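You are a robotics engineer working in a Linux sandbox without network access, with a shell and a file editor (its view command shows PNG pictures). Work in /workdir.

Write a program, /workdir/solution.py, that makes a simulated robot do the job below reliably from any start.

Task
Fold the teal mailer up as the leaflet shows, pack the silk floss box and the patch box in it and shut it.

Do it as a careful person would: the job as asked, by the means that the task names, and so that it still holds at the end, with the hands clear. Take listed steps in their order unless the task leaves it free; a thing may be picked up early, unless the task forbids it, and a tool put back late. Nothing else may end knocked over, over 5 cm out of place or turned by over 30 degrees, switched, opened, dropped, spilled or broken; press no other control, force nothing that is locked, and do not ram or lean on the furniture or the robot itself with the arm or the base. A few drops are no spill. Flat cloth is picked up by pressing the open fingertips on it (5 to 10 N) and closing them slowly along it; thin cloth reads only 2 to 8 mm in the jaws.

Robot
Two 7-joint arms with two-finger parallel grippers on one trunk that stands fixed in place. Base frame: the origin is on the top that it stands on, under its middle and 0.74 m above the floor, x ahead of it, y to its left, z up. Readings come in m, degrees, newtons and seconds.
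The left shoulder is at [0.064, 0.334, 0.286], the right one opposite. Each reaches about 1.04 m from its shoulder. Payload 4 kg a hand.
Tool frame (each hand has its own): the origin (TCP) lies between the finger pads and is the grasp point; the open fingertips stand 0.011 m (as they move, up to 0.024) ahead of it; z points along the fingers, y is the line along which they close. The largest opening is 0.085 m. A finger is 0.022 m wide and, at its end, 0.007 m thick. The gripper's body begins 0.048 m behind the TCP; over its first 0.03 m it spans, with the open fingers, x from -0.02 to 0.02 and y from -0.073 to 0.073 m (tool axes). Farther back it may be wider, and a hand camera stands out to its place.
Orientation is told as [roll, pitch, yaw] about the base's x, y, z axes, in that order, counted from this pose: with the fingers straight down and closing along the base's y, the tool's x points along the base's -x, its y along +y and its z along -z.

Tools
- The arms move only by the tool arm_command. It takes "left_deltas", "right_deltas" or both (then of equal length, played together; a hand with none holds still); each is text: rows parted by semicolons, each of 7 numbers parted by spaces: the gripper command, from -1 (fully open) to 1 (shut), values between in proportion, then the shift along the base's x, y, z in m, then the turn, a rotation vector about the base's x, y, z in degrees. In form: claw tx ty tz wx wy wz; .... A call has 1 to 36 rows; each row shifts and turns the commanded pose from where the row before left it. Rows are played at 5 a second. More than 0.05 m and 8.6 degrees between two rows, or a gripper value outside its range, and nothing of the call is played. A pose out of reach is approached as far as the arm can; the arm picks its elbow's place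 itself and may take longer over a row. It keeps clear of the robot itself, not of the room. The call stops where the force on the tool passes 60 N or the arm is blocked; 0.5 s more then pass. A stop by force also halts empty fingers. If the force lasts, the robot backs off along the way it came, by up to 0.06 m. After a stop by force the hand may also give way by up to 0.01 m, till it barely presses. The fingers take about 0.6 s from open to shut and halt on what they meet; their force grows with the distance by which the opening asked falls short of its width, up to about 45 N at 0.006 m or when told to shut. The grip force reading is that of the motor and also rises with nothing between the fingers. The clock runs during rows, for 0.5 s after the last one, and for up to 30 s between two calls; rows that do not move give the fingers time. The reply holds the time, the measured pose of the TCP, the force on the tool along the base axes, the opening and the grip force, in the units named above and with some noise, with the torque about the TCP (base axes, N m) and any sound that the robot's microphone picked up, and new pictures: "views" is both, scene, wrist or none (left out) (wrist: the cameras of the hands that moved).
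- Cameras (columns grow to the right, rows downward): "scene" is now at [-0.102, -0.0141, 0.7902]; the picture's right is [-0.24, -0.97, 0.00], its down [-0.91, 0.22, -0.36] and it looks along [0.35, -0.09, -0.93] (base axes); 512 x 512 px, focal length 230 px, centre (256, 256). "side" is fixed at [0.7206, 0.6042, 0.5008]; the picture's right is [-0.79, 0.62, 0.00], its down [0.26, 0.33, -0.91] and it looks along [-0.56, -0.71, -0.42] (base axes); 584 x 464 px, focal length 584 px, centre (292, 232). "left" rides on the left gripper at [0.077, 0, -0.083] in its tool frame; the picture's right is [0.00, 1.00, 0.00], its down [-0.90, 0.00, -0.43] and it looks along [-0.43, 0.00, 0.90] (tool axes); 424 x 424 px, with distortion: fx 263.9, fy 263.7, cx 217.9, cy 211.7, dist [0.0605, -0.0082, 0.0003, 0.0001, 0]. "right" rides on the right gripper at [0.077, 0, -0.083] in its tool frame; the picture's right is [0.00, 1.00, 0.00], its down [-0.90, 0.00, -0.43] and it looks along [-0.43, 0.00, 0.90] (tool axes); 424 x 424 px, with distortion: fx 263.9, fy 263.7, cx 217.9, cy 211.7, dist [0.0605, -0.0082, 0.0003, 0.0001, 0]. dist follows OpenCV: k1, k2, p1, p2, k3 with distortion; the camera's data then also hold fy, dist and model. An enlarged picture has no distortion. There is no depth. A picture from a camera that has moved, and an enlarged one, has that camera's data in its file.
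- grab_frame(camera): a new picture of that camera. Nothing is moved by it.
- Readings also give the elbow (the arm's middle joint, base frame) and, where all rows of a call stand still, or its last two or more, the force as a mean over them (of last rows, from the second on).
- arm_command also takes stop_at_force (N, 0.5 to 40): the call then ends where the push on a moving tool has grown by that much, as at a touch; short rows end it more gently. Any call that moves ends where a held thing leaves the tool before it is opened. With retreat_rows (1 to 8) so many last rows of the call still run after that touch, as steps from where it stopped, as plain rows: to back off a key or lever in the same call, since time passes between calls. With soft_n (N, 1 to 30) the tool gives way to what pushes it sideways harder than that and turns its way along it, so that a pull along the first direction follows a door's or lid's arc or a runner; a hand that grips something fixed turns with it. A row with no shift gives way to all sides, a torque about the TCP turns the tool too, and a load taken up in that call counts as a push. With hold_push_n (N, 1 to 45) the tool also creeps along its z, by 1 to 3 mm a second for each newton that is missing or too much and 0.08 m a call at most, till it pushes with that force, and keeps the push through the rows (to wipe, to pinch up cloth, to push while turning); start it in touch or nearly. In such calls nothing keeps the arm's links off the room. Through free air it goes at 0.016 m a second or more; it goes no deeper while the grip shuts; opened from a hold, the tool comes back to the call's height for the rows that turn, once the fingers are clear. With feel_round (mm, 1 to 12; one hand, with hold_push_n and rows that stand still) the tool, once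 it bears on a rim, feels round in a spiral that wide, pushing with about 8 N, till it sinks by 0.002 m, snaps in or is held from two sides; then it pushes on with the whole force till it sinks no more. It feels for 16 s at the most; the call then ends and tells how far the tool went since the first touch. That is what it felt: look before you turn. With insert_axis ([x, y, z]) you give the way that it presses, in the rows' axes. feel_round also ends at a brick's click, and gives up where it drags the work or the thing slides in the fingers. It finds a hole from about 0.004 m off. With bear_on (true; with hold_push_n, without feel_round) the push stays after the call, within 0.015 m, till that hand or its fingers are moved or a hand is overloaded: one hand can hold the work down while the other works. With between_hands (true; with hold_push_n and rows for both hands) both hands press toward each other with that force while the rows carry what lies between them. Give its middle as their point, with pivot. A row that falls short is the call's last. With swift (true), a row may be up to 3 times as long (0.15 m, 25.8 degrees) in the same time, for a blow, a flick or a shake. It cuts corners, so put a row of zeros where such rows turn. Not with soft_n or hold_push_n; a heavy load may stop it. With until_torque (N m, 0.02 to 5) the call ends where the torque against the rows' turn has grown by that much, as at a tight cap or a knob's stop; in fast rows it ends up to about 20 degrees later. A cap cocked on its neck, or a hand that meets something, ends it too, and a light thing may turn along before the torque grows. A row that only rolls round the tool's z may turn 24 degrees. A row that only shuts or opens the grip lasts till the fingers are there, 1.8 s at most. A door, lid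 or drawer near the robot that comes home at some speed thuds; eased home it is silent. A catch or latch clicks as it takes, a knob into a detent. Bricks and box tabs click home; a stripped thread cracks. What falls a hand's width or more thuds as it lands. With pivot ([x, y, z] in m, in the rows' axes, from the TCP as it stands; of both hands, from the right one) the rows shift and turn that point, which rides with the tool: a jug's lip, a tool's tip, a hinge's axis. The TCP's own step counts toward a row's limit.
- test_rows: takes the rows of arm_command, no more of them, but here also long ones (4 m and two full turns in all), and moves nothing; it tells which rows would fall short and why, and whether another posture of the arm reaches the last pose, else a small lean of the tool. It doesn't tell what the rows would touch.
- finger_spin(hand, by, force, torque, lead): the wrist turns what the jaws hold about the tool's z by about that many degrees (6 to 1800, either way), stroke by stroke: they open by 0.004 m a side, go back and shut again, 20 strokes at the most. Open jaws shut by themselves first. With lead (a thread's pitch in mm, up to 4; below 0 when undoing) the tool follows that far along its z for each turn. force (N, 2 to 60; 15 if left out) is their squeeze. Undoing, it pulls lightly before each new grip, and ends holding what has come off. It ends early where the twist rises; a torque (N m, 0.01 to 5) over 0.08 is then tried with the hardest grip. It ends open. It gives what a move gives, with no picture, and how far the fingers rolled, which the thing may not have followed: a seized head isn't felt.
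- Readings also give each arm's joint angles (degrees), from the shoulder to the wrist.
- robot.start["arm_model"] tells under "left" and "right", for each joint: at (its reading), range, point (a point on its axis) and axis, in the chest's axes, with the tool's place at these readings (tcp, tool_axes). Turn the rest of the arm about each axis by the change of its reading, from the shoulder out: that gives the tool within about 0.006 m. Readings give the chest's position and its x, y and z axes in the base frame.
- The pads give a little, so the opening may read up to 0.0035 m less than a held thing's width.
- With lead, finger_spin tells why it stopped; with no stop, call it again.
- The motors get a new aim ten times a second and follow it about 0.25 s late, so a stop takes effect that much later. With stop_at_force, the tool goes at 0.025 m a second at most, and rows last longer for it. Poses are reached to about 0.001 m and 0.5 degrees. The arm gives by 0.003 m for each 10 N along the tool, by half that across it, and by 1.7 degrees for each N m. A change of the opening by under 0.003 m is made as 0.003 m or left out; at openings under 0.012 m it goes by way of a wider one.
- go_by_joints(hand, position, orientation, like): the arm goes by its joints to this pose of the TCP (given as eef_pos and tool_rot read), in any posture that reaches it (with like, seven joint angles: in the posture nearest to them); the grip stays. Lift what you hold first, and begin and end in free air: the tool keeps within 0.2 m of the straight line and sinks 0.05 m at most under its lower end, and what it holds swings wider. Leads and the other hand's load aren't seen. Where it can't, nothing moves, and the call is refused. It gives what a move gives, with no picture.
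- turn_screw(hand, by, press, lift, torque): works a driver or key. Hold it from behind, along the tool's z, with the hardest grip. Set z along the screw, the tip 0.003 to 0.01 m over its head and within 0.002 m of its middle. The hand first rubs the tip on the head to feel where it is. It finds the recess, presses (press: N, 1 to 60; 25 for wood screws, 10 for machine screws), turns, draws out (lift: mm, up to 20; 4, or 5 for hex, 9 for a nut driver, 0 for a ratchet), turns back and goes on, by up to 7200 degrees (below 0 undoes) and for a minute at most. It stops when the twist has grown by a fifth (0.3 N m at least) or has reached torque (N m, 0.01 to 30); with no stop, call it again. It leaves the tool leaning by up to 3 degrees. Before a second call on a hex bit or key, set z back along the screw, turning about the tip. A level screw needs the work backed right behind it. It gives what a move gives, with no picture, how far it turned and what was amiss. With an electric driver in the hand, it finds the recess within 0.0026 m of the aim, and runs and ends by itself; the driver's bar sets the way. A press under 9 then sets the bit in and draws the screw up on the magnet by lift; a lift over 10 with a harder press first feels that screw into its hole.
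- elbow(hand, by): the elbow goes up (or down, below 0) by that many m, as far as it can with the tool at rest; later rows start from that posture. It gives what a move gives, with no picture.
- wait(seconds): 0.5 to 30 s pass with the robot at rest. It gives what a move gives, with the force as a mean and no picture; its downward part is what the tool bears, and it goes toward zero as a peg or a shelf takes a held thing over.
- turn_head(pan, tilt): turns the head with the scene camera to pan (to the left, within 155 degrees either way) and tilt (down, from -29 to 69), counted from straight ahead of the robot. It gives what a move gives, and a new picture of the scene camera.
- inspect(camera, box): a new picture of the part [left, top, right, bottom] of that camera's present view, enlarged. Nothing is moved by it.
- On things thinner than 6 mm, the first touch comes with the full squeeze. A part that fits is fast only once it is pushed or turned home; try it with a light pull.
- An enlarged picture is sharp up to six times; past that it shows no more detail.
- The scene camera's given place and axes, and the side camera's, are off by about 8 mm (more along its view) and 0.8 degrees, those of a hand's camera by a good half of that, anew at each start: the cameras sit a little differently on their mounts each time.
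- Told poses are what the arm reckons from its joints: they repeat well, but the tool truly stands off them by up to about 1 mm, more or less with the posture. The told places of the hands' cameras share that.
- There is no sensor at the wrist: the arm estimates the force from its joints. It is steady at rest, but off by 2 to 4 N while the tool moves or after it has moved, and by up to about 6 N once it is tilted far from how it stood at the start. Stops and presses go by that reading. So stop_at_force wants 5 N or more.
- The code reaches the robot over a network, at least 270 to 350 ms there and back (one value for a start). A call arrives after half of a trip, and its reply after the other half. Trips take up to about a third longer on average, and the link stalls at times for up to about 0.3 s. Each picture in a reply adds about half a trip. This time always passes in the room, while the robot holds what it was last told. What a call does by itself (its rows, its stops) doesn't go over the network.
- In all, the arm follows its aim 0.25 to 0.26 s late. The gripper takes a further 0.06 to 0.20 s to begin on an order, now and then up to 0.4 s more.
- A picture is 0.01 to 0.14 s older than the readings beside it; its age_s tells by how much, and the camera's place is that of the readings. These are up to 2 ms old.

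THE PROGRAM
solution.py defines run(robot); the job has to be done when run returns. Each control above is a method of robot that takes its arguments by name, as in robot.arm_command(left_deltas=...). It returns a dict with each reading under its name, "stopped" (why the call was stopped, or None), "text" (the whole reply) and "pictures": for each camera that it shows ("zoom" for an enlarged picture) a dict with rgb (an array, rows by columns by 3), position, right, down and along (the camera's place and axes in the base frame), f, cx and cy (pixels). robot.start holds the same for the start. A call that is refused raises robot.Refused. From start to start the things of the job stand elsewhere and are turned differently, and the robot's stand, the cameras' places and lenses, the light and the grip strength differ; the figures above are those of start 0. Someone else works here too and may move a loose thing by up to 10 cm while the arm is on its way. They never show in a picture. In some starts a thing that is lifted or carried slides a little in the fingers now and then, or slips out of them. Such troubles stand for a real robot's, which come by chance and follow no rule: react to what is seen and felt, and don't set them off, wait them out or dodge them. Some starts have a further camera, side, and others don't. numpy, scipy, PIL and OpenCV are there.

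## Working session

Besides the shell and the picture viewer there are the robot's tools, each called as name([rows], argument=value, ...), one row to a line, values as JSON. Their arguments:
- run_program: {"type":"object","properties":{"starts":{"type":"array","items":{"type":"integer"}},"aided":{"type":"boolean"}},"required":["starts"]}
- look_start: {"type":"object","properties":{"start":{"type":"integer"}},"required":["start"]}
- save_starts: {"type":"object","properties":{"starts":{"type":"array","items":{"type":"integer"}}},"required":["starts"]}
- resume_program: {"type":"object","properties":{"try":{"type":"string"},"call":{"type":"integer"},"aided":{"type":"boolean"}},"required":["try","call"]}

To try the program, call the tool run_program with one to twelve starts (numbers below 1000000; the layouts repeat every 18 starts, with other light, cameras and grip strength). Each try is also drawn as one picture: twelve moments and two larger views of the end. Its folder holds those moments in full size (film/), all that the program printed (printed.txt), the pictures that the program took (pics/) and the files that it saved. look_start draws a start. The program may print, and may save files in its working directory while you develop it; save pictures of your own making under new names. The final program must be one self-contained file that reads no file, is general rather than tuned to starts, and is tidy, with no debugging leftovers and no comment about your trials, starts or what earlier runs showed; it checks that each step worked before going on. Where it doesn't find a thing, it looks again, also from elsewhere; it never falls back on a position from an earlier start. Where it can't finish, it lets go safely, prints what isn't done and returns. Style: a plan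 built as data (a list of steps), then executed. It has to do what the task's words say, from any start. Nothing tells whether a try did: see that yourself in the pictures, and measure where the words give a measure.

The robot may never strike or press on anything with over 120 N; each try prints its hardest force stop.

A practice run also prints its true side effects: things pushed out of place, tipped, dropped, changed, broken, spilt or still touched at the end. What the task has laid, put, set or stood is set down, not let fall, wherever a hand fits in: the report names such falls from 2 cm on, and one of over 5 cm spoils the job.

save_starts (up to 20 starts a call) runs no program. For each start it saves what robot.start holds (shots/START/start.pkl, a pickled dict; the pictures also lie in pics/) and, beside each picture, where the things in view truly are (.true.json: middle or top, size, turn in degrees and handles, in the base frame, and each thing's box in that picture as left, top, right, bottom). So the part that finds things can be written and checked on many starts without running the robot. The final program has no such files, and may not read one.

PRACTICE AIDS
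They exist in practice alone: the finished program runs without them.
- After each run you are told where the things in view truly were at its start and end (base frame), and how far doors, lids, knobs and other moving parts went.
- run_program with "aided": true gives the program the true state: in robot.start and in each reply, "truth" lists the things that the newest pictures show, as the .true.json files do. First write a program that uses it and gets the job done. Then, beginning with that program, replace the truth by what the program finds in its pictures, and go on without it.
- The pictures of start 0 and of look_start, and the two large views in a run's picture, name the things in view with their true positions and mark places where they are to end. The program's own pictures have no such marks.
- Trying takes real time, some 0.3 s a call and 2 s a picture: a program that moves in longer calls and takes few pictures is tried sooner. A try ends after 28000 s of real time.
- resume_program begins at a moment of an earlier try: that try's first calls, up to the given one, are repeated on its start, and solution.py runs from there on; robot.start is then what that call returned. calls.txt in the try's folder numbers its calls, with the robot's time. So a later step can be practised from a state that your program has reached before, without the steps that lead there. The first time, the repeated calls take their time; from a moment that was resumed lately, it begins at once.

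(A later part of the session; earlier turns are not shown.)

```bash
cd /workdir; ls; wc -l src/*.py dev/steps.py; cat mk.sh last.sh; cat src/a_head.py src/b_model.py
```

```text
dev
last.sh
log.txt
mk.sh
old
pics
runs
shots
show.py
solution.py
src
start0
v
   88 src/a_head.py
  115 src/b_model.py
  333 src/c_arms.py
   50 src/d_eyes.py
   59 src/d_truth.py
  141 src/e_push.py
  147 src/e_skill.py
   74 src/e_wall.py
   75 src/f_carry.py
   73 src/g_front.py
   64 src/h_side.py
   17 dev/steps.py
 1236 total
(cat src/*.py dev/steps.py; echo "def run(robot):"; echo "    $1") > solution.py
d=$(ls -d runs/* | tail -1); echo $d; cat $d/log.txt | cut -c1-${1:-260}
"""Fold the teal mailer as its leaflet shows, pack the two boxes in it and shut it.

Lengths are in metres and angles in degrees.  The mailer's own frame has its origin on the
table under the middle of its floor, x along its length and y from the front wall to the lid.
"""
import itertools
import re
from collections import namedtuple
from contextlib import contextmanager
from functools import partial

import cv2
import numpy as np
from scipy.optimize import least_squares
from scipy.spatial.distance import cdist
from scipy.spatial.transform import Rotation

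# ---------------------------------------------------------------- geometry

X, Y, UP = np.eye(3)
LEVEL = np.zeros(3)


class Failure(Exception):
    """A step could not be carried out."""


def sin(angle):
    return np.sin(np.radians(angle))


def cos(angle):
    return np.cos(np.radians(angle))


def wrap(angle):
    return (angle + 180) % 360 - 180


def norm(v):
    return np.linalg.norm(v, axis=-1)


def unit(v):
    return np.asarray(v, float) / max(norm(v), 1e-12)


def cross(a, b):
    return np.array([a[1] * b[2] - a[2] * b[1], a[2] * b[0] - a[0] * b[2],
                     a[0] * b[1] - a[1] * b[0]])


def flat(v):
    return np.asarray(v, float) * [1, 1, 0]


def heading(azimuth):
    return np.array([cos(azimuth), sin(azimuth), 0.0])


def azimuth_of(v):
    return np.degrees(np.arctan2(v[1], v[0]))


def turn(vector):
    """The matrix of a rotation vector."""
    return cv2.Rodrigues(np.radians(np.asarray(vector, float)))[0]


def turn_between(start, end):
    return Rotation.from_matrix(end @ start.T).as_rotvec(degrees=True)


def rod(start, end, radius):
    """Obstacles are rows of spheres (x, y, z, radius); these fill a rod with round ends."""
    count = int(norm(np.subtract(end, start)) / max(0.6 * radius, 0.008)) + 2
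    return np.c_[np.linspace(start, end, count), np.full(count, radius)]


def joined(*obstacles):
    return np.vstack([np.zeros((0, 4)), *obstacles])


def clearance(some, others):
    gaps = cdist(some[:, :3], others[:, :3]) - some[:, 3:] - others[:, 3]
    return gaps.min(initial=1.0)


# ---------------------------------------------------------------- the mailer

CARD = 0.003                    # thickness
HALF_LENGTH, HALF_WIDTH = 0.0833, 0.0475        # of the floor, from crease to crease
WALL = 0.0568                   # height of a wall
EAR_X, EAR = 0.080, 0.0427      # where an ear's crease is, and its length
TOP, INNER = 0.0068, 0.0538     # the strip on top of a side wall, and the inner wall
LID, TUCK = 0.0912, 0.050
WING_X, WING = 0.0723, 0.047
LID_Y = HALF_WIDTH + WALL       # where the lid begins in the flat blank
TUCK_END = LID_Y + LID + TUCK
INNER_X = HALF_LENGTH + WALL + TOP
SIDES = (1, -1)

Panel = namedtuple("Panel", "parent crease outward outline")


def both_halves(half):
    return half + [(-x, y) for x, y in reversed(half)]


def cut_blank():
    """The panels as they lie in the flat blank, each after the one that it hangs on."""
    a, b = HALF_LENGTH, HALF_WIDTH
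    top_x, inner_x, end_x = a + WALL, a + WALL + TOP, a + WALL + TOP + INNER
    tuck_y, end_y = LID_Y + LID, LID_Y + LID + TUCK
    ear = [(EAR_X, 0.0505), (0.119, 0.0505), (0.1227, 0.054), (0.1227, 0.0862),
           (0.098, 0.1005), (EAR_X, 0.1018)]
    wing = [(WING_X, 0.107), (0.0775, 0.1072), (0.088, 0.1115), (0.100, 0.121),
            (0.1105, 0.1325), (0.1193, 0.1455), (0.1193, 0.1715), (WING_X, 0.188)]
    panels = {
        "floor": (None, (0, 0), Y, both_halves([(a, -b), (a, b)])),
        "front": ("floor", (0, -b), -Y, both_halves(
            [(EAR_X, -b), (EAR_X, -0.1035), (0.0103, -0.1035), (0.0085, -0.0975),
             (0.004, -0.094)])),
        "back": ("floor", (0, b), Y, both_halves([(EAR_X, b), (EAR_X, LID_Y)])),
        "lid": ("back", (0, LID_Y), Y, both_halves([(WING_X, LID_Y), (WING_X, tuck_y)])),
        "tuck": ("lid", (0, tuck_y), Y, both_halves(
            [(0.067, tuck_y), (0.067, 0.2255), (0.0655, 0.2332), (0.0611, 0.2396),
             (0.0547, 0.244), (0.047, end_y)]))}
    for s in SIDES:
        for name, parent, x, outline in (
                ("front ear", "front", EAR_X, [(x, -y) for x, y in ear]),
                ("back ear", "back", EAR_X, ear),
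                ("wing", "lid", WING_X, wing),
                ("outer", "floor", a,
                 [(a, -0.0487), (top_x, -0.0487), (top_x, 0.0487), (a, 0.0487)]),
                ("top", ("outer", s), top_x,
                 [(top_x, -0.0445), (inner_x, -0.0445), (inner_x, 0.0445), (top_x, 0.0445)]),
                ("inner", ("top", s), inner_x,
                 [(inner_x, -0.044), (end_x, -0.0417), (end_x, 0.0417), (inner_x, 0.044)])):
            panels[name, s] = (parent, (s * x, 0), s * X, [(s * u, v) for u, v in outline])
    return {name: Panel(parent, np.r_[crease, CARD / 2], outward,
                        np.array([(u, v, CARD / 2) for u, v in outline]))
            for name, (parent, crease, outward, outline) in panels.items()}


def fill(outline):
    """Small spheres along an outline and over the area inside it."""
    rim = joined(*(rod(a, b, 0.002) for a, b in zip(outline, np.roll(outline, -1, 0))))
    contour = np.float32(outline[:, :2] * 1000)
    grid = itertools.product(*(np.arange(v.min() + 0.007, v.max(), 0.012) for v in outline.T[:2]))
    return joined(rim, *([x, y, CARD / 2, 0.002] for x, y in grid
                         if cv2.pointPolygonTest(contour, (x * 1000, y * 1000), True) > 3))


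PANELS = cut_blank()
PANEL_SPHERES = {name: fill(panel.outline) for name, panel in PANELS.items()}


class Mailer:
    """Where the mailer stands and how far each of its creases is folded."""

    def __init__(self, middle, yaw, folds=None):
        self.middle, self.yaw = flat(middle), wrap(yaw)
        self.folds = {**dict.fromkeys(PANELS, 0.0), **(folds or {})}
        self.axes = turn(yaw * UP)
        self.x, self.y = self.axes.T[:2]

    def at(self, x, y, z=0.0):
        return self.middle + self.axes @ [x, y, z]

    def folded(self, folds):
        return Mailer(self.middle, self.yaw, {**self.folds, **folds})

    def moved(self, middle, yaw):
        return Mailer(middle, yaw, self.folds)

    def placings(self):
        """Per panel, the turn and shift that take it from the flat blank to the base frame."""
        placed = {None: (self.axes, self.middle)}
        for name, panel in PANELS.items():
            R, t = placed[panel.parent]
            fold = turn(cross(panel.outward, UP) * self.folds[name])
            placed[name] = (R @ fold, t + R @ (panel.crease - fold @ panel.crease))
        return placed

    def on(self, name, x, y, lift=0.0):
        """Where a point of the flat blank is now; lift is toward the panel's inner face."""
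        R, t = self.placings()[name]
        return R @ [x, y, CARD / 2 + lift] + t

    def outlines(self):
        placed = self.placings()
        return {name: panel.outline @ placed[name][0].T + placed[name][1]
                for name, panel in PANELS.items()}

    def spheres(self, names=PANELS):
        """The raised parts of these panels, as obstacles."""
        placed = self.placings()
        cloud = joined(*(np.c_[PANEL_SPHERES[name][:, :3] @ placed[name][0].T + placed[name][1],
                               PANEL_SPHERES[name][:, 3]] for name in names))
        return cloud[cloud[:, 2] > 0.007]
```

```bash
cd /workdir; cat src/c_arms.py src/d_eyes.py src/d_truth.py
```

```text
# ---------------------------------------------------------------- arms and hands

HANDS = ("left", "right")
OTHER = {"left": "right", "right": "left"}
WIDEST = 0.085
PAD_WIDTH, PAD_THICKNESS = 0.022, 0.0047
UPPER_ARM, FOREARM, HAND_LENGTH = 0.4208, 0.3143, 0.3095
POINTING_DOWN = np.diag([-1.0, 1.0, -1.0])

# The post that carries the scene camera: its foot, its bracket and its pole.
POST = joined(rod((0, 0, 0), (0, 0, 0.03), 0.05), rod((-0.06, 0, 0.1), (0.045, 0, 0.1), 0.025),
              rod((-0.02, 0, 0.1), (-0.11, 0, 0.85), 0.028))
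# Spheres (tool x, y, z, radius) round the gripper's body, its cameras and the wrist.
HAND_BODY = np.array(
    [(0, 0, -0.085, 0.039), (0, 0, -0.125, 0.044), (0, 0, -0.17, 0.047), (0, 0, -0.215, 0.047),
     (0, 0, -0.26, 0.047), (0, 0, -0.31, 0.06), (0.08, 0, -0.09, 0.024),
     (0.055, 0, -0.115, 0.018), (0.058, 0.028, -0.16, 0.022), (0.058, -0.028, -0.16, 0.022),
     (-0.043, 0, -0.105, 0.021), (0, 0.047, -0.068, 0.018), (0, -0.047, -0.068, 0.018),
     (0, 0.04, -0.09, 0.022), (0, -0.04, -0.09, 0.022)])

CAMERA_IN_TOOL = np.array([0.077, 0, -0.083])

Pose = namedtuple("Pose", "p R gap")


def tip_reach(gap):
    """How far the fingertips stand ahead of the TCP at this opening."""
    return np.sqrt(0.0575 ** 2 - (gap / 2 - 0.0055) ** 2) - 0.033


def attitude(camera, lean=LEVEL):
    """Tool axes: camera toward one level direction, wrist leaning by another (in degrees)."""
    x = unit(flat(camera))
    return turn(cross(UP, lean)) @ np.c_[x, cross(-UP, x), -UP]


def tip_at(point, R, gap=0.0, x=0.0, y=0.0):
    """The pose that puts the place (x, y) of the plane of the fingertips on a point."""
    return Pose(point - R @ [x, y, tip_reach(gap)], R, gap)


def tip_of(pose, x=0.0, y=0.0):
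    return pose.p + pose.R @ [x, y, tip_reach(pose.gap)]


def tip_corners(R, gap=0.0):
    """The outer corners of the fingertips, from the point between them."""
    return np.array([R @ [i * PAD_WIDTH / 2, j * (gap / 2 + PAD_THICKNESS), 0]
                     for i in SIDES for j in SIDES])


def shifted(pose, by):
    return pose._replace(p=pose.p + by)


def backed_off(pose, by):
    return shifted(pose, -by * pose.R[:, 2])


def standing(point, R, gap=0.0):
    """The pose in which the lowest corner of the fingertips is at a point's height."""
    return tip_at(point - tip_corners(R, gap)[:, 2].min() * UP, R, gap)


def looking(eye, target, above=UP):
    """The pose in which the hand camera, at `eye`, sees a target clear of the fingers."""
    sight = unit(target - eye)
    across = unit(cross(sight, above))
    pointing = turn(12 * across) @ sight
    R = np.c_[cross(across, pointing), across, pointing]
    return Pose(eye - R @ CAMERA_IN_TOOL, R, 0.0)


def above_table(pose):
    lowest = tip_of(pose)[2] + tip_corners(pose.R, pose.gap)[:, 2].min()
    return shifted(pose, max(0, 0.001 - lowest) * UP)


def hand_spheres(pose):
    reach = tip_reach(pose.gap)
    fingers = [(0, s * (pose.gap / 2 + out), reach - back, radius) for s in SIDES
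               for out, back, radius in ((0.002, 0.011, 0.011), (0.006, 0.03, 0.013),
                                         (0.015, 0.052, 0.018))]
    spheres = np.vstack([fingers, HAND_BODY])
    return np.c_[spheres[:, :3] @ pose.R.T + pose.p, spheres[:, 3]]


Posture = namedtuple("Posture", "elbow wrist slack zero_roll")


class Arm:
    """One arm, reckoned with its elbow up, and the pose that its hand was last sent to."""

    def __init__(self, start, side):
        model = start["arm_model"][side]
        points = np.array(model["point"]) @ np.array(start["chest axes"]) + start["chest position"]
        self.shoulder = np.r_[points[0, :2], points[1, 2]]
        self.sign = 1 if side == "left" else -1
        self.base = rod(flat(self.shoulder), self.shoulder, 0.052)
        self.parked = Pose(np.array([0.27, self.sign * 0.54, 0.29]), attitude(X), 0.0)
        self.watching = looking(np.array([0.28, self.sign * 0.26, 0.37]), np.array([0.17, 0, 0.05]))
        self.pose = None
        self.pressing = None

    def posture(self, p, pointing):
        """Elbow and wrist for a hand, with the degrees left to the joints' ends."""
        wrist = p - HAND_LENGTH * pointing
        span = np.clip(norm(wrist - self.shoulder), 0.12, UPPER_ARM + FOREARM - 1e-3)
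        along = unit(wrist - self.shoulder)
        ahead = (UPPER_ARM ** 2 - FOREARM ** 2 + span ** 2) / (2 * span)
        elbow = (self.shoulder + ahead * along
                 + np.sqrt(UPPER_ARM ** 2 - ahead ** 2) * unit(UP - along[2] * along))
        forearm = unit(wrist - elbow)
        bend, cock = np.degrees(np.arccos(np.clip(
            [unit(elbow - self.shoulder) @ forearm, forearm @ pointing], -1, 1)))
        slack = min(145 - bend, bend - 20, 117 - cock, cock - 12,
                    300 * (norm(flat(wrist - self.shoulder)) - 0.12))
        return Posture(elbow, wrist, slack, unit(forearm - (forearm @ pointing) * pointing))

    def roll(self, pose):
        """The angle of the last joint."""
        zero, (camera, _, pointing) = self.posture(pose.p, pose.R[:, 2]).zero_roll, pose.R.T
        return np.degrees(np.arctan2(cross(zero, camera) @ pointing, zero @ camera))

    def slack(self, pose):
        return min(self.posture(pose.p, pose.R[:, 2]).slack, (170 - abs(self.roll(pose))) / 2)

    def links(self, pose):
        elbow, wrist = self.posture(pose.p, pose.R[:, 2])[:2]
        return joined(rod(self.shoulder, elbow, 0.07), rod(elbow, wrist, 0.055))

    def spheres(self, pose):
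        return joined(self.base, self.links(pose), hand_spheres(pose))

    def room(self, pose, obstacles):
        """The least distance of hand and arm from the obstacles and from the arm's own base."""
        hand = hand_spheres(pose)
        return min(clearance(joined(hand, self.links(pose)), obstacles), clearance(hand, self.base),
                   (hand[6:, 2] - hand[6:, 3]).min())

    def blend(self, start, end, rolls, swing=False):
        """Poses from start to end, straight or swinging round the base, rolling evenly."""
        angles = [azimuth_of(pose.p - self.shoulder) * swing for pose in (start, end)]
        (p0, z0), (p1, z1) = (np.array([pose.p - self.shoulder, pose.R[:, 2]]) @ turn(angle * UP)
                              for pose, angle in zip((start, end), angles))
        count = int(max(norm(end.p - start.p) / 0.04, abs(rolls[1] - rolls[0]) / 15,
                        abs(angles[1] - angles[0]) / 8, norm(z1 - z0) / 0.12)) + 1
        poses = []
        for k in np.arange(1, count) / count:
            swung = turn(np.interp(k, (0, 1), angles) * UP)
            p, z = self.shoulder + swung @ (p0 + k * (p1 - p0)), swung @ unit(z0 + k * (z1 - z0))
            x = turn(z * np.interp(k, (0, 1), rolls)) @ self.posture(p, z).zero_roll
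            poses.append(Pose(p, np.c_[x, cross(z, x), z], end.gap))
        return poses + [end]


class Rig:
    """Moves both hands through lists of absolute poses and keeps what the robot reports."""

    def __init__(self, robot):
        self.robot = robot
        self.reading = robot.start
        self.arms = {side: Arm(robot.start, side) for side in HANDS}
        self.furniture = joined()
        self.heard = ""
        for side, arm in self.arms.items():
            arm.pose = self.measured(side)

    def note(self, reply):
        self.reading = reply
        self.heard += reply["text"]
        return reply

    def measured(self, side):
        R = Rotation.from_euler("xyz", self.reading[side + "_tool_rot"], degrees=True).as_matrix()
        return Pose(np.array(self.reading[side + "_eef_pos"]), R @ POINTING_DOWN,
                    float(np.clip(self.reading[side + "_finger_gap"], 0, WIDEST)))

    def lag(self, side):
        """How far the hand is held off its commanded place: the arm's spring tells the load."""
        return self.measured(side).p - self.arms[side].pose.p

    def steps(self, side, path, step):
        """The path cut into poses that are one row apart."""
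        pose, poses = self.arms[side].pose, []
        for goal in path:
            spin = turn_between(pose.R, goal.R)
            count = max(1, int(np.ceil(max(norm(goal.p - pose.p) / step, norm(spin) / 8.4) - 1e-6)))
            poses += [Pose(pose.p + k * (goal.p - pose.p), turn(k * spin) @ pose.R, goal.gap)
                      for k in np.arange(1, count + 1) / count]
            pose = goal
        return poses

    def play(self, side, path, step=0.03, **options):
        """Follow a path, `step` metres a row; tells why the hand was stopped, if it was.

        Card that slides off the fingers ends a call too; then the rest is played."""
        arm, stops = self.arms[side], 0
        while path:
            path = self.steps(side, path, step)
            poses = [arm.pose] + path[:36]
            shifts = np.diff(np.round([pose.p - arm.pose.p for pose in poses], 4), axis=0)
            rows = [np.r_[1 - 2 * b.gap / WIDEST, shift, turn_between(a.R, b.R)]
                    for a, b, shift in zip(poses, poses[1:], shifts)]
            text = "; ".join(" ".join(f"{v:.5f}" for v in row) for row in rows)
            reply = self.note(self.robot.arm_command(
                **{side + "_deltas": text}, views="none", **options))
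            stopped = reply["stopped"]
            if "out of reach" in reply["text"] and norm(self.measured(side).p - poses[-1].p) > 0.004:
                stopped = stopped or "out of reach"
            if not stopped:
                arm.pose, path = poses[-1]._replace(p=arm.pose.p + shifts.sum(0)), path[36:]
                continue
            row = re.search(r"row (\d+)", stopped)
            done = min(int(row.group(1)), len(rows)) - 1 if row else 0
            arm.pose, stops = self.measured(side)._replace(gap=path[done].gap), stops + 1
            if "left the tool" not in stopped or stops > 5:
                return stopped
            if not arm.pressing:
                self.keep_pressing(OTHER[side])
            path = path[done:]
        return None

    def move(self, side, path, step=0.03):
        stopped = self.play(side, path, step)
        if stopped:
            raise Failure(f"the {side} hand was stopped: {stopped}")

    def withdraw(self, side, by, gap=None, step=0.02):
        """Back the hand off from where it is."""
        pose, self.arms[side].pressing = self.arms[side].pose, None
        self.play(side, [Pose(self.measured(side).p + by, pose.R, pose.gap if gap is None else gap)],
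                  step)

    def obstacles(self, side, *things, alone=False):
        other = self.arms[OTHER[side]]
        return joined(POST, self.furniture, other.spheres(other.parked if alone else other.pose),
                      *things)

    def fits(self, side, poses, *things, room=0.008, alone=False):
        """Whether the arm can take these poses; `alone` reckons with the other one parked."""
        arm = self.arms[side]
        if any(arm.slack(pose) < 2 for pose in poses):
            return False
        obstacles = self.obstacles(side, *things, alone=alone)
        return all(arm.room(pose, obstacles) > room for pose in poses)

    def routes(self, side, goal):
        """Ways to a pose: straight, then ever higher and wider arches."""
        arm = self.arms[side]
        start = arm.pose._replace(gap=goal.gap)
        roll = arm.roll(start)
        roll += 360 * round((arm.sign * self.reading[side + "_joint angles"][6] - roll) / 360)
        rolls = (roll, arm.roll(goal))
        yield arm.blend(start, goal, rolls)
        for height, bulge, swing in itertools.product(
                (0.12, 0.2, 0.28), (0, 0.08, 0.16), (False, True)):
            a, b = (shifted(pose, max(0, height - pose.p[2]) * UP) for pose in (start, goal))
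            turns = (roll + wrap(arm.roll(a) - roll), rolls[1] + wrap(arm.roll(b) - rolls[1]))
            over = arm.blend(a, b, turns, swing)
            over = [shifted(pose, bulge * sin(180 * (i + 1) / len(over)) * X)
                    for i, pose in enumerate(over)]
            yield (arm.blend(start, a, (roll, turns[0])) + over
                   + arm.blend(b, goal, (turns[1], rolls[1])))
        chance = np.random.default_rng(0)
        for _ in range(150):
            a, b = (Pose(pose.p - chance.uniform(0.02, 0.2) * pose.R[:, 2] + chance.normal(0, 0.04, 3),
                         turn(chance.normal(0, 12, 3)) @ pose.R, goal.gap) for pose in (start, goal))
            turns = (roll + wrap(arm.roll(a) - roll), rolls[1] + wrap(arm.roll(b) - rolls[1]))
            yield (arm.blend(start, a, (roll, turns[0])) + arm.blend(a, b, turns, chance.random() < 0.5)
                   + arm.blend(b, goal, (turns[1], rolls[1])))

    def find_route(self, side, goal, *things):
        """The roomiest way to a pose, clear of the robot, the furniture and the things, or None."""
        arm, obstacles = self.arms[side], self.obstacles(side, *things)

        def margin(pose):
            return min(arm.room(pose, obstacles), arm.slack(pose) / 450)

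        ends = [(pose.p, margin(pose) - 0.002) for pose in (arm.pose._replace(gap=goal.gap), goal)]
        best = (-0.016, None)
        for route in self.routes(side, goal):
            merit = np.inf
            for pose in route:
                wanted = min(0.02, *(had + 0.1 * norm(pose.p - p) for p, had in ends))
                merit = min(merit, margin(pose) - wanted)
                if merit <= best[0]:
                    break
            best = max(best, (merit, route), key=lambda entry: entry[0])
            if merit >= 0:
                break
        if best[0] < 0: print('TIGHT',side,round(best[0],4),arm.pose.p,goal.p) #DBG
        return best[1]

    def travel(self, side, goal, *things):
        route = self.find_route(side, goal, *things)
        if not route:
            raise Failure(f"no free way for the {side} hand")
        self.move(side, route, 0.048)

    def go(self, side, goal, *things):
        """Travel to a pose; the other hand is parked first if it is in the way."""
        arm, other = self.arms[side], self.arms[OTHER[side]]
        if norm(arm.pose.p - goal.p) + norm(turn_between(arm.pose.R, goal.R)) / 500 < 0.004:
            return
        route = self.fits(side, [goal], room=0.002) and self.find_route(side, goal, *things)
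        if route:
            self.move(side, route, 0.048)
        else:
            self.travel(OTHER[side], other.parked, *things)
            self.travel(side, goal, *things)

    def make_room(self, side, path, *things):
        """Park the other hand if this one would meet it on a path."""
        if not self.fits(side, path, room=0.02):
            self.go(OTHER[side], self.arms[OTHER[side]].parked, *things)

    def press(self, side, pose):
        """Bear down where the fingertips just touch in this pose; the arm is the spring."""
        self.move(side, [shifted(pose, 0.006 * UP)])
        self.move(side, [shifted(pose, -0.009 * UP)] * 2, 0.005)
        self.arms[side].pressing = self.arms[side].pose

    def keep_pressing(self, side):
        """A stop takes the load off both arms, so a hand that holds the work presses anew."""
        arm = self.arms[side]
        print('   holder',self.reading[side+'_contact_force'],self.lag(side)) #DBG
        arm.pose = self.measured(side)._replace(gap=arm.pose.gap)
        if arm.pressing:
            self.play(side, [arm.pressing], 0.005)
            print('   holder',self.reading[side+'_contact_force'],self.lag(side)) #DBG


# ---------------------------------------------------------------- cameras

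View = namedtuple("View", "camera rgb position axes f centre")      # axes: right, down, along


def view_of(camera, picture):
    return View(camera, picture["rgb"], np.array(picture["position"]),
                np.array([picture["right"], picture["down"], picture["along"]]),
                picture["f"], np.array([picture["cx"], picture["cy"]]))


def project(view, points):
    local = (points - view.position) @ view.axes.T
    return view.centre + view.f * local[..., :2] / np.maximum(local[..., 2:], 0.01)


class Eyes:
    """Takes enlarged pictures of parts of the room."""

    def __init__(self, rig):
        self.rig = rig
        self.frames = {side: view_of(side, rig.robot.start["pictures"][side]) for side in HANDS}
        self.held = {side: rig.measured(side) for side in HANDS}
        self.turn_head(0)

    def turn_head(self, pan):
        reply = self.rig.note(self.rig.robot.turn_head(pan=pan, tilt=69))
        self.frames["scene"] = view_of("scene", reply["pictures"]["scene"])

    def frame(self, camera):
        """The camera's whole view, from where it is now."""
        frame = self.frames[camera]
        if camera in HANDS:
            then, now = self.held[camera], self.rig.measured(camera)
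            spin = now.R @ then.R.T
            return frame._replace(position=now.p + spin @ (frame.position - then.p),
                                  axes=frame.axes @ spin.T)
        return frame

    def snapshot(self, camera, points):
        """A picture of the part of the camera's view that holds these points."""
        frame = self.frame(camera)
        size, pixels = len(frame.rgb), project(frame, points)
        low, high = np.clip([pixels.min(0), pixels.max(0)], 0, size)
        span = int(np.clip(max(high - low), size / 5, size))
        corner = np.clip((low + high - span) / 2, 0, size - span).astype(int).tolist()
        reply = self.rig.robot.inspect(camera=camera, box=corner + [v + span for v in corner])
        return view_of(camera, reply["pictures"]["zoom"])


import builtins
np.set_printoptions(precision=4, suppress=True, linewidth=200)
_log=open('log.txt','w')
def print(*a): builtins.print(*a,file=_log,flush=True)
TRUE={'front wall':'front','back wall':'back','lid':'lid','tuck flap':'tuck'}
for _s,_n in((1,'right'),(-1,'left')):
    for _a,_b in(('front ear','front ear'),('back ear','back ear'),('outer wall','outer'),('wall top','top'),('inner wall','inner'),('lid wing','wing')): TRUE[_n+' '+_a]=(_b,_s)
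def short(k): return k if isinstance(k,str) else ''.join(w[0] for w in k[0].split())+'+-'[k[1]<0]
class Spy:
    """wraps the robot: keeps the truth, logs odd replies"""
    def __init__(s,robot):
        s._r=robot; s.T={}; s.start=robot.start; s.Refused=robot.Refused; s.seen={}; s.n=0; s.time=0; s.take(robot.start); s.cams=dict(robot.start.get('pictures') or {})
    def take(s,r):
        s.time=r.get('time',s.time)
        for x in r.get('truth') or []: k=x['name'].replace('teal mailer ',''); s.T[k]=x; s.seen[k]=s.n
    def __getattr__(s,k):
        f=getattr(s._r,k)
        def g(**kw):
            r=f(**kw); s.n+=1; s.take(r)
            if k=='grab_frame': s.cams.update(r['pictures'])
            if k in('arm_command','go_by_joints'):
                ex=[l[:170] for l in r['text'].split('\n') if l and not l.startswith(('left_','right_','time','chest','head')) and 'joints allow' not in l and 'as was asked' not in l]
                if ex: print('   !',s.n,ex)
            return r
        return g
    def mailer(s):
        m=s.T['teal mailer']
        return Mailer(m['centre'],m['yaw'],{v:s.T[k]['now'] for k,v in TRUE.items() if k in s.T})
    def text(s):
        m=s.T['teal mailer']
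        return ' '.join('%s=%.0f%s'%(short(v),s.T[k]['now'],'?'*(s.seen[k]<s.n)) for k,v in TRUE.items() if k in s.T and abs(s.T[k]['now'])>1.5)+' | %s %.0f %s'%(m['centre'],m['yaw'],m['tilt'] or '')
    def zoom(s,cam,p,size=0.3):
        if cam not in s.cams: s.grab_frame(camera=cam)
        c=s.cams[cam]
        d=np.array(p)-c['position']; z=d@c['along']; u=c['cx']+c['f']*(d@c['right'])/z; v=c['cy']+c['f']*(d@c['down'])/z; r=c['f']*size/2/z
        H,W=c['rgb'].shape[:2]
        return s.inspect(camera=cam,box=[int(max(0,u-r)),int(max(0,v-r)),int(min(W,u+r)),int(min(H,v+r))])
def dbg(job,tag,side=None):
    r=job.rig; e=''
    if side:
        a=r.arms[side]; e='lag %s gap %.4f slack %.0f room %.3f'%((job.mailer.axes.T@r.lag(side)*1e3).round(1),r.reading[side+'_finger_gap'],a.slack(a.pose),a.room(a.pose,r.obstacles(side)))
    print('[%d %.0fs] %s:'%(job.robot.n,job.robot.time,tag),job.robot.text(),e)
import pickle
class Job:
    def __init__(s,robot):
        s.robot=Spy(robot); s.rig=Rig(s.robot); s.boxes={}; s.eyes=Eyes(s.rig); s.k=0
        s.mailer=s.robot.mailer()
    def expect(s,folds): s.mailer=s.mailer.folded(folds)
    def look(s):
        rig=s.rig
        for side in sorted(HANDS,key=lambda side:-rig.arms[side].pose.p[2]): rig.go(side,rig.arms[side].watching,s.things())
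        pts=np.vstack(list(s.mailer.outlines().values())); pts=np.vstack([pts+0.03*v for v in (X,-X,Y,-Y,UP)])
        n0=s.robot.n
        views=[s.eyes.snapshot(c,pts) for c in ('scene',*HANDS)]
        guess=s.mailer; m=s.robot.mailer()
        s.mailer=Mailer(m.middle,m.yaw,{**guess.folds,**{v:s.robot.T[k]['now'] for k,v in TRUE.items() if k in s.robot.T and s.robot.seen[k]>n0}})
        pickle.dump(dict(views=[tuple(v._replace(rgb=cv2.imencode('.png',v.rgb)[1])) for v in views],guess=(guess.middle,guess.yaw,guess.folds),true=(s.mailer.middle,s.mailer.yaw,s.mailer.folds),poses={h:tuple(rig.measured(h)) for h in HANDS},T=dict(s.robot.T)),open('look%03d.pkl'%s.k,'wb')); s.k+=1
        return s.mailer
    def things(s): return s.mailer.spheres()
```

```bash
cd /workdir; cat src/e_push.py src/e_skill.py src/e_wall.py
```

```text
# ---------------------------------------------------------------- sliding the flat blank

BALANCE = np.array([0.0, 0.055, 0.0])       # where the flat blank's weight acts
GYRATION = 0.125                            # mean lever of its friction on the table
FREE_STRIP = (-0.07, 0.36)                  # depths of the table that the blank may cover
DRAG_YIELD = 0.55                           # how much of a pressed fingertip's way it follows
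# Places on the right half of the rim where a fingertip can push: x, y, the inward direction
# and how far from it the push may point without slipping.
PUSH_PLACES = (
    (0.03, -0.1035, 90, 18), (0.06, -0.1035, 90, 18), (0.085, -0.1015, 90, 15),
    (0.1227, -0.068, 180, 18), (0.1227, -0.0487, 135, 45), (0.16, -0.0434, 90, 18),
    (0.183, -0.0424, 90, 18), (0.2007, -0.024, 180, 15), (0.2007, 0.024, 180, 15),
    (0.183, 0.0424, 270, 18), (0.16, 0.0434, 270, 18), (0.1227, 0.0487, 225, 45),
    (0.1227, 0.068, 180, 15), (0.1193, 0.158, 180, 12), (0.10, 0.178, 251, 18),
    (0.067, 0.215, 180, 18), (0.03, 0.2455, 270, 18), (0.0, 0.2455, 270, 18))
Push = namedtuple("Push", "point inward direction length shift spin")


def blank_pushes():
    """Every push, with the shift of the balance point and the spin that follow from it."""
    pushes = []
    for (x, y, inward, spread), s in itertools.product(PUSH_PLACES, SIDES):
        point, mirror = np.array([s * x, y, 0.0]), [s, 1, 1]
        for slant in np.linspace(-spread, spread, 3 if spread < 30 else 7):
            force = heading(inward + slant) * mirror
            rate = cross(point - BALANCE, force)[2] / GYRATION ** 2
            velocity = force + rate * cross(UP, point - BALANCE)
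            for length in (0.015, 0.03, 0.05, 0.08, 0.12, 0.17):
                spin = np.degrees(rate * length / norm(velocity))
                if length < 0.09 or abs(spin) > 170 * length:
                    shift = turn(spin / 2 * UP) @ force * length / norm(velocity)
                    pushes.append(Push(point, heading(inward) * mirror, unit(velocity), length,
                                       shift * np.sinc(spin / 360), spin))
    for azimuth, length in itertools.product(range(0, 360, 15), (0.015, 0.03, 0.05, 0.075)):
        way = heading(azimuth)
        pushes.append(Push(BALANCE, None, way, length / DRAG_YIELD, length * way, 0.0))
    return pushes


def after_push(mailer, push, share=1.0):
    yaw = mailer.yaw + share * push.spin
    shift = (turn((share - 1) * push.spin / 2 * UP) @ push.shift * share
             * np.sinc(share * push.spin / 360) / np.sinc(push.spin / 360))
    return mailer.moved(mailer.at(*(BALANCE + shift)) - turn(yaw * UP) @ BALANCE, yaw)


def distance_left(places, yaws, goal):
    """How far poses of the blank (balance point as a complex number, yaw) are from a goal."""
    return np.hypot(abs(places - complex(*goal.at(*BALANCE)[:2])), 0.0035 * wrap(yaws - goal.yaw))


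def ranked_pushes(mailer, goal):
    """The pushes, best first, each judged together with the best one that could follow it."""
    pushes = blank_pushes()
    shifts = np.array([complex(*push.shift[:2]) for push in pushes])
    spins = np.array([push.spin for push in pushes])
    points = np.array([complex(*(push.point - BALANCE)[:2]) for push in pushes])
    rim = (np.vstack([panel.outline for panel in PANELS.values()]) - BALANCE) @ [1, 1j, 0]

    def outside(places, yaws):
        depths = (places[:, None] + np.exp(1j * np.radians(yaws))[:, None] * rim).real
        return (np.maximum(FREE_STRIP[0] - depths.min(1), 0)
                + np.maximum(depths.max(1) - FREE_STRIP[1], 0))

    place, facing = complex(*mailer.at(*BALANCE)[:2]), complex(*mailer.x[:2])
    places, yaws = place + shifts * facing, mailer.yaw + spins
    facings = np.exp(1j * np.radians(yaws))[:, None]
    behind_post = ((places[:, None] + facings * points).real < 0.11) & (spins != 0)
    second = (distance_left(places[:, None] + facings * shifts, yaws[:, None] + spins, goal)
              + behind_post).min(1)
    first = distance_left(places, yaws, goal)
    cost = (np.minimum(first, 0.5 * first + 0.5 * second + 0.006) + 0.15 * abs(spins) * 0.0035
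            + 2 * np.maximum(outside(places, yaws),
                             0.5 * outside((place + places) / 2, mailer.yaw + spins / 2)))
    return [pushes[i] for i in np.argsort(cost)
            if pushes[i].inward is None or mailer.at(*pushes[i].point)[0] > 0.09][:200]


def leans_to_try(amounts=(18, 32)):
    return [LEVEL] + [amount * heading(azimuth) for amount in amounts
                      for azimuth in (0, 45, -45, 90, -90, 135, -135)]


def pushing_path(mailer, push, facing, lean):
    """A shut hand comes down beside the rim, then goes along with the blank that it pushes."""
    path = []
    for share in np.linspace(0, 1, int(push.length / 0.03) + 2):
        now = after_push(mailer, push, share)
        inward = now.axes @ push.inward
        R = attitude(facing * inward, lean)
        corners = tip_corners(R)
        drop = corners[:, 2].min()
        lead = (corners[corners[:, 2] < drop + 0.0025] @ inward).max()
        path.append(tip_at(now.at(*push.point) - lead * inward - drop * UP, R))
    beside = shifted(path[0], -0.022 * mailer.axes @ push.inward)
    return [shifted(beside, 0.04 * UP), beside] + path


def dragging_path(mailer, push, facing, lean):
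    """A shut hand presses on the blank, ahead of the post, and draws it along."""
    way = mailer.axes @ push.direction * push.length
    spots = [mailer.at(x, y, CARD) - 0.2 * way
             for x in (-0.075, -0.04, 0, 0.04, 0.075) for y in np.arange(-0.06, 0.16, 0.03)]
    spot = min(spots, key=lambda p: norm(p + way / 2 - [0.18, 0, 0]))
    down = standing(spot, attitude(facing * Y + 0.5 * X, lean))
    return [shifted(down, by) for by in (0.04 * UP, 0.004 * UP, -0.004 * UP, way - 0.004 * UP)]


def push_once(job, goal):
    rig, mailer, things = job.rig, job.mailer, job.things()
    busy = sorted(HANDS, key=lambda side: norm(rig.arms[side].pose.p - mailer.middle))
    for push in ranked_pushes(mailer, goal):
        make_path = dragging_path if push.inward is None else pushing_path
        for lean, side, facing in itertools.product(leans_to_try(), busy, SIDES):
            path = make_path(mailer, push, facing, lean)
            rolls = [rig.arms[side].roll(pose) for pose in path]
            if np.ptp(rolls) < 120 and rig.fits(side, path, things, room=0.012, alone=True):
                rig.make_room(side, path, things)
                rig.go(side, path[0], things)
                rig.move(side, path[1:], 0.012)
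                job.mailer = after_push(mailer, push)
                rig.withdraw(side, 0.05 * UP - 0.004 * job.mailer.axes @ push.direction)
                print('PUSH',side,push.inward is None,*push.point[:2],*push.direction[:2].round(3),round(push.length,3),*lean[:2].round(),*mailer.middle[:2],mailer.yaw,*job.mailer.middle[:2].round(3),round(job.mailer.yaw)) #DBG
                return
    raise Failure("no hand can push the blank")


def slide_blank(job, goals, is_placed):
    """Push the flat blank about till it lies where it can be worked on."""
    mailer = job.look()
    goal = min(goals, key=lambda goal: distance_left(
        complex(*mailer.at(*BALANCE)[:2]), mailer.yaw, goal))
    for _ in range(20):
        dbg(job,'slide') #DBG
        if is_placed(job):
            return
        push_once(job, goal)
        job.look()
    raise Failure("the blank did not come to its place")


# ---------------------------------------------------------------- holding and folding flaps

TABLE_DEPTH = 0.275     # the table reaches at least this far ahead
Flap = namedtuple("Flap", "crease outward length")      # crease: a point on it, on the table


def swept(rig, side, path, count=7):
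    """What an arm passes through on a path, as obstacles."""
    picks = np.unique(np.linspace(0, len(path) - 1, count).round().astype(int))
    return joined(*(rig.arms[side].spheres(path[i]) for i in picks))


def can_follow(rig, side, path, *things):
    rolls = [rig.arms[side].roll(pose) for pose in path]
    return abs(np.diff(rolls)).max() < 120 and rig.fits(side, path, *things, room=0.003, alone=True)


def find_hold(job, side, spots, things):
    """A pose in which this hand can press one of the spots down, or None."""
    arm, obstacles = job.rig.arms[side], joined(POST, job.rig.furniture, things)
    best = (-np.inf, None)
    for amount in (0, 10, 18, 26, 35):
        if best[0] > 0.016 - amount * 3e-4:
            break
        azimuths = np.linspace(0, 360, 1 + int(amount * 0.7), endpoint=False)
        for azimuth, spot, camera in itertools.product(azimuths, spots, (90, -90, 0, 180)):
            R = attitude(heading(job.mailer.yaw + camera), amount * heading(azimuth))
            pose = standing(spot, R)
            if spot[0] < TABLE_DEPTH - 0.005 and arm.slack(pose) > 4:
                room = min(arm.room(pose, obstacles), 0.016)
                if room > 0.002:
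                    best = max(best, (room - amount * 3e-4, pose), key=lambda entry: entry[0])
    return best[1]


def pair_up(job, options, states):
    """Of the options (path, spots), the first in which one hand can follow the path while the
    other one holds a spot down: (hand, path, hold), or None."""
    rig = job.rig
    panels = joined(*(state.spheres() for state in states))
    for path, spots in options:
        for side in sorted(HANDS, key=lambda side: -rig.arms[side].sign * (path[0].p - spots[0])[1]):
            if can_follow(rig, side, path):
                hold = find_hold(job, OTHER[side], spots, joined(panels, swept(rig, side, path)))
                if hold:
                    return side, path, hold
    return None


@contextmanager
def holding(job, options, states):
    """One hand holds the mailer down while the other works; gives that hand and its path."""
    rig = job.rig
    found = pair_up(job, options, states)
    if not found:
        raise Failure("the hands cannot both reach the mailer")
    side, path, hold = found
    print('hold',OTHER[side],job.mailer.axes.T@(tip_of(hold)-job.mailer.middle),hold.R[:,2].round(2),hold.R[:,0].round(1),'work',job.mailer.axes.T@(tip_of(path[0])-job.mailer.middle),path[0].R[:,2].round(2)) #DBG
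    rig.go(OTHER[side], shifted(hold, 0.03 * UP), job.things())
    rig.press(OTHER[side], hold)
    rig.travel(side, path[0], job.things())
    yield side, path[1:]
    dbg(job,'worked',side) #DBG
    rig.travel(side, rig.arms[side].watching, job.things())
    rig.withdraw(OTHER[side], 0.04 * UP)


def flap_pose(flap, across, up, lean, aside):
    """The shut hand with the lower edge of its side that faces the crease at (across, up)."""
    R = turn(cross(UP, flap.outward) * lean) @ attitude(flap.outward, aside)
    low = PAD_THICKNESS * sin(norm(aside))
    return tip_at(flap.crease + across * flap.outward + (up + low) * UP, R, x=-PAD_WIDTH / 2)


def asides(flap):
    """Leans along the crease, which may bring a flap within reach."""
    along = cross(UP, flap.outward)
    return [amount * along * (1 if along[0] > 0 else -1) for amount in (0, 12, 24, -12, 34)]


FLICK_PRELOAD = 0.011       # how far the hand is sent into a flap's edge


def flick_path(flap, aside, angle=60):
    """The fingertips bear on the edge of a flat flap and take it up by friction."""
    path = [flap_pose(flap, flap.length + 0.012, up, 0, aside) for up in (0.03, -0.0005)]
    for t in np.linspace(0, angle, int(angle / 5) + 1):
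        path.append(flap_pose(flap, (flap.length - FLICK_PRELOAD) * cos(t),
                              (flap.length - 0.55 * FLICK_PRELOAD) * sin(t) - 0.001 * cos(t),
                              min(t, 15), aside))
    return path + [shifted(path[-1], 0.025 * (cos(angle) * flap.outward + sin(angle) * UP))]


def flick_options(job, flap, spots):
    return ((flick_path(flap, aside), spots) for aside in asides(flap)), [job.mailer]


def flick(job, name, flap, spots):
    """Raise a flat flap so far that it stays off the table when it springs back."""
    rig = job.rig
    with holding(job, *flick_options(job, flap, spots)) as (side, path):
        rig.move(side, path[:1], 0.01)
        rig.move(side, path[1:2] * 2, 0.005)
        error = rig.lag(side) @ flap.outward - 0.9 * FLICK_PRELOAD
        dbg(job,'edge err %.4f'%error,side) #DBG
        rig.move(side, [shifted(pose, error * flap.outward) for pose in path[1:-1]], 0.01)
        rig.withdraw(side, path[-1].p - path[-2].p)
        job.expect({name: 24})


def bearing_pose(flap, edge, angle, depth, lean, aside):
    """The shut hand behind a panel that stands at an angle, its tip so far in from the edge.

    `edge` is (across, up) of that edge on the panel's outer face, from the flap's crease."""
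    slope = max(angle, 90 - lean)
    across, up = (edge - depth * np.array([cos(slope), sin(slope)])
                  + PAD_WIDTH * max(0, -sin(angle + lean)) * np.array([sin(angle), -cos(angle)]))
    return flap_pose(flap, across, max(up, 0.0005 + PAD_WIDTH * sin(lean)), lean, aside)


def from_outside(flap, path):
    return [shifted(path[0], 0.02 * flap.outward + up * UP) for up in (0.04, 0)] + path


def sweep_path(flap, start, aside, lean, end=170):
    """Push a raised flap up and over."""
    return from_outside(flap, [
        bearing_pose(flap, np.array([flap.length * cos(t) + CARD / 2 * sin(t),
                                     flap.length * sin(t) + CARD / 2 * (1 - cos(t))]),
                     t, 0.013, lean, aside)
        for t in np.linspace(start, end, int((end - start) / 8) + 2)])


def crease_wall(job, name, options, states):
    """Bend a wall far over and keep it there till it will stand upright by itself."""
    rig = job.rig
    with holding(job, options, states) as (side, path):
        rig.move(side, path[:-6], 0.015)
        rig.move(side, path[-6:], 0.008)
        dbg(job,'peak',side) #DBG
        rig.note(rig.robot.wait(seconds=20))
        dbg(job,'held',side) #DBG
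        rig.move(side, path[-2:max(1, len(path) - 14):-1], 0.02)
        rig.withdraw(side, path[0].p - path[1].p + 0.05 * UP)
        job.expect({name: 88, **{(name + " ear", s): -22 for s in SIDES}})


# ---------------------------------------------------------------- the back wall

BLANK_PLACES = {s: Mailer([0.167, -s * 0.138, 0], s * 55 - 90) for s in SIDES}


def tuck_flap(mailer):
    """The flat tuck flap, and the spots at which the lid can be held down beside it."""
    return (Flap(mailer.at(0, LID_Y + LID), mailer.y, TUCK),
            [mailer.at(0, y, CARD) for y in (0.15, 0.12, 0.17)])


def lift_tuck(job):
    flick(job, "tuck", *tuck_flap(job.mailer))


def back_flap(mailer):
    far = np.sign(mailer.x[0])
    return (Flap(mailer.at(0, HALF_WIDTH), mailer.y, WALL),
            [mailer.at(far * x, y, CARD)
             for x, y in ((0.12, -0.03), (0.17, -0.025), (0.13, 0), (0.175, 0))])


def lid_swing_path(mailer, flap, aside):
    """Swing lid and back wall up by the tuck flap; the tip slides outward, or the lid buckles."""
    path = []
    for t in (0, 5, 10, *range(15, 126, 10)):
        give = min(t, 13)
        folds = {"back": mailer.folds["back"] * (1 - t / 125) + t, "lid": mailer.folds["lid"] + give,
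                 "tuck": max(mailer.folds["tuck"], 20) + 0.7 * give}
        edge = mailer.folded(folds).on("tuck", 0, TUCK_END, -CARD / 2) - flap.crease
        path.append(bearing_pose(flap, np.array([edge @ mailer.y, edge[2]]), sum(folds.values()),
                                 np.interp(t, (0, 10, 125), (0.012, 0.028, 0.014)), 25, aside))
    return from_outside(flap, path)


def back_wall_states(mailer):
    return [mailer.folded({"back": angle}) for angle in (20, 90, 105, 120, 135, 150)]


def lid_swing_options(job):
    flap, spots = back_flap(job.mailer)
    return (((lid_swing_path(job.mailer, flap, aside), spots) for aside in asides(flap)),
            back_wall_states(job.mailer))


def swing_lid_up(job):
    with holding(job, *lid_swing_options(job)) as (side, path):
        job.rig.move(side, path, 0.025)
        dbg(job,'peak',side) #DBG
        job.rig.move(side, path[-2:7:-1], 0.04)
        job.rig.withdraw(side, 0.02 * job.mailer.y + 0.04 * UP)
        job.expect({"back": 61})


def back_sweep_options(job, start):
    flap, spots = back_flap(job.mailer)
    return (((sweep_path(flap, start, aside, 35), spots) for aside in asides(flap)),
            back_wall_states(job.mailer))


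def crease_back_wall(job):
    crease_wall(job, "back", *back_sweep_options(job, job.mailer.folds["back"] - 5))


def back_wall_has_room(job):
    rig, mailer = job.rig, job.mailer
    fixed = joined(POST, rig.furniture, *(arm.base for arm in rig.arms.values()))
    swing = joined(*(mailer.folded({"back": angle}).spheres() for angle in range(10, 151, 10)))
    return (clearance(swing, fixed) > 0.004
            and max(outline[:, 0].max() for outline in mailer.outlines().values()) < 0.38
            and pair_up(job, *flick_options(job, *tuck_flap(mailer)))
            and pair_up(job, *lid_swing_options(job)) and pair_up(job, *back_sweep_options(job, 55)))
```

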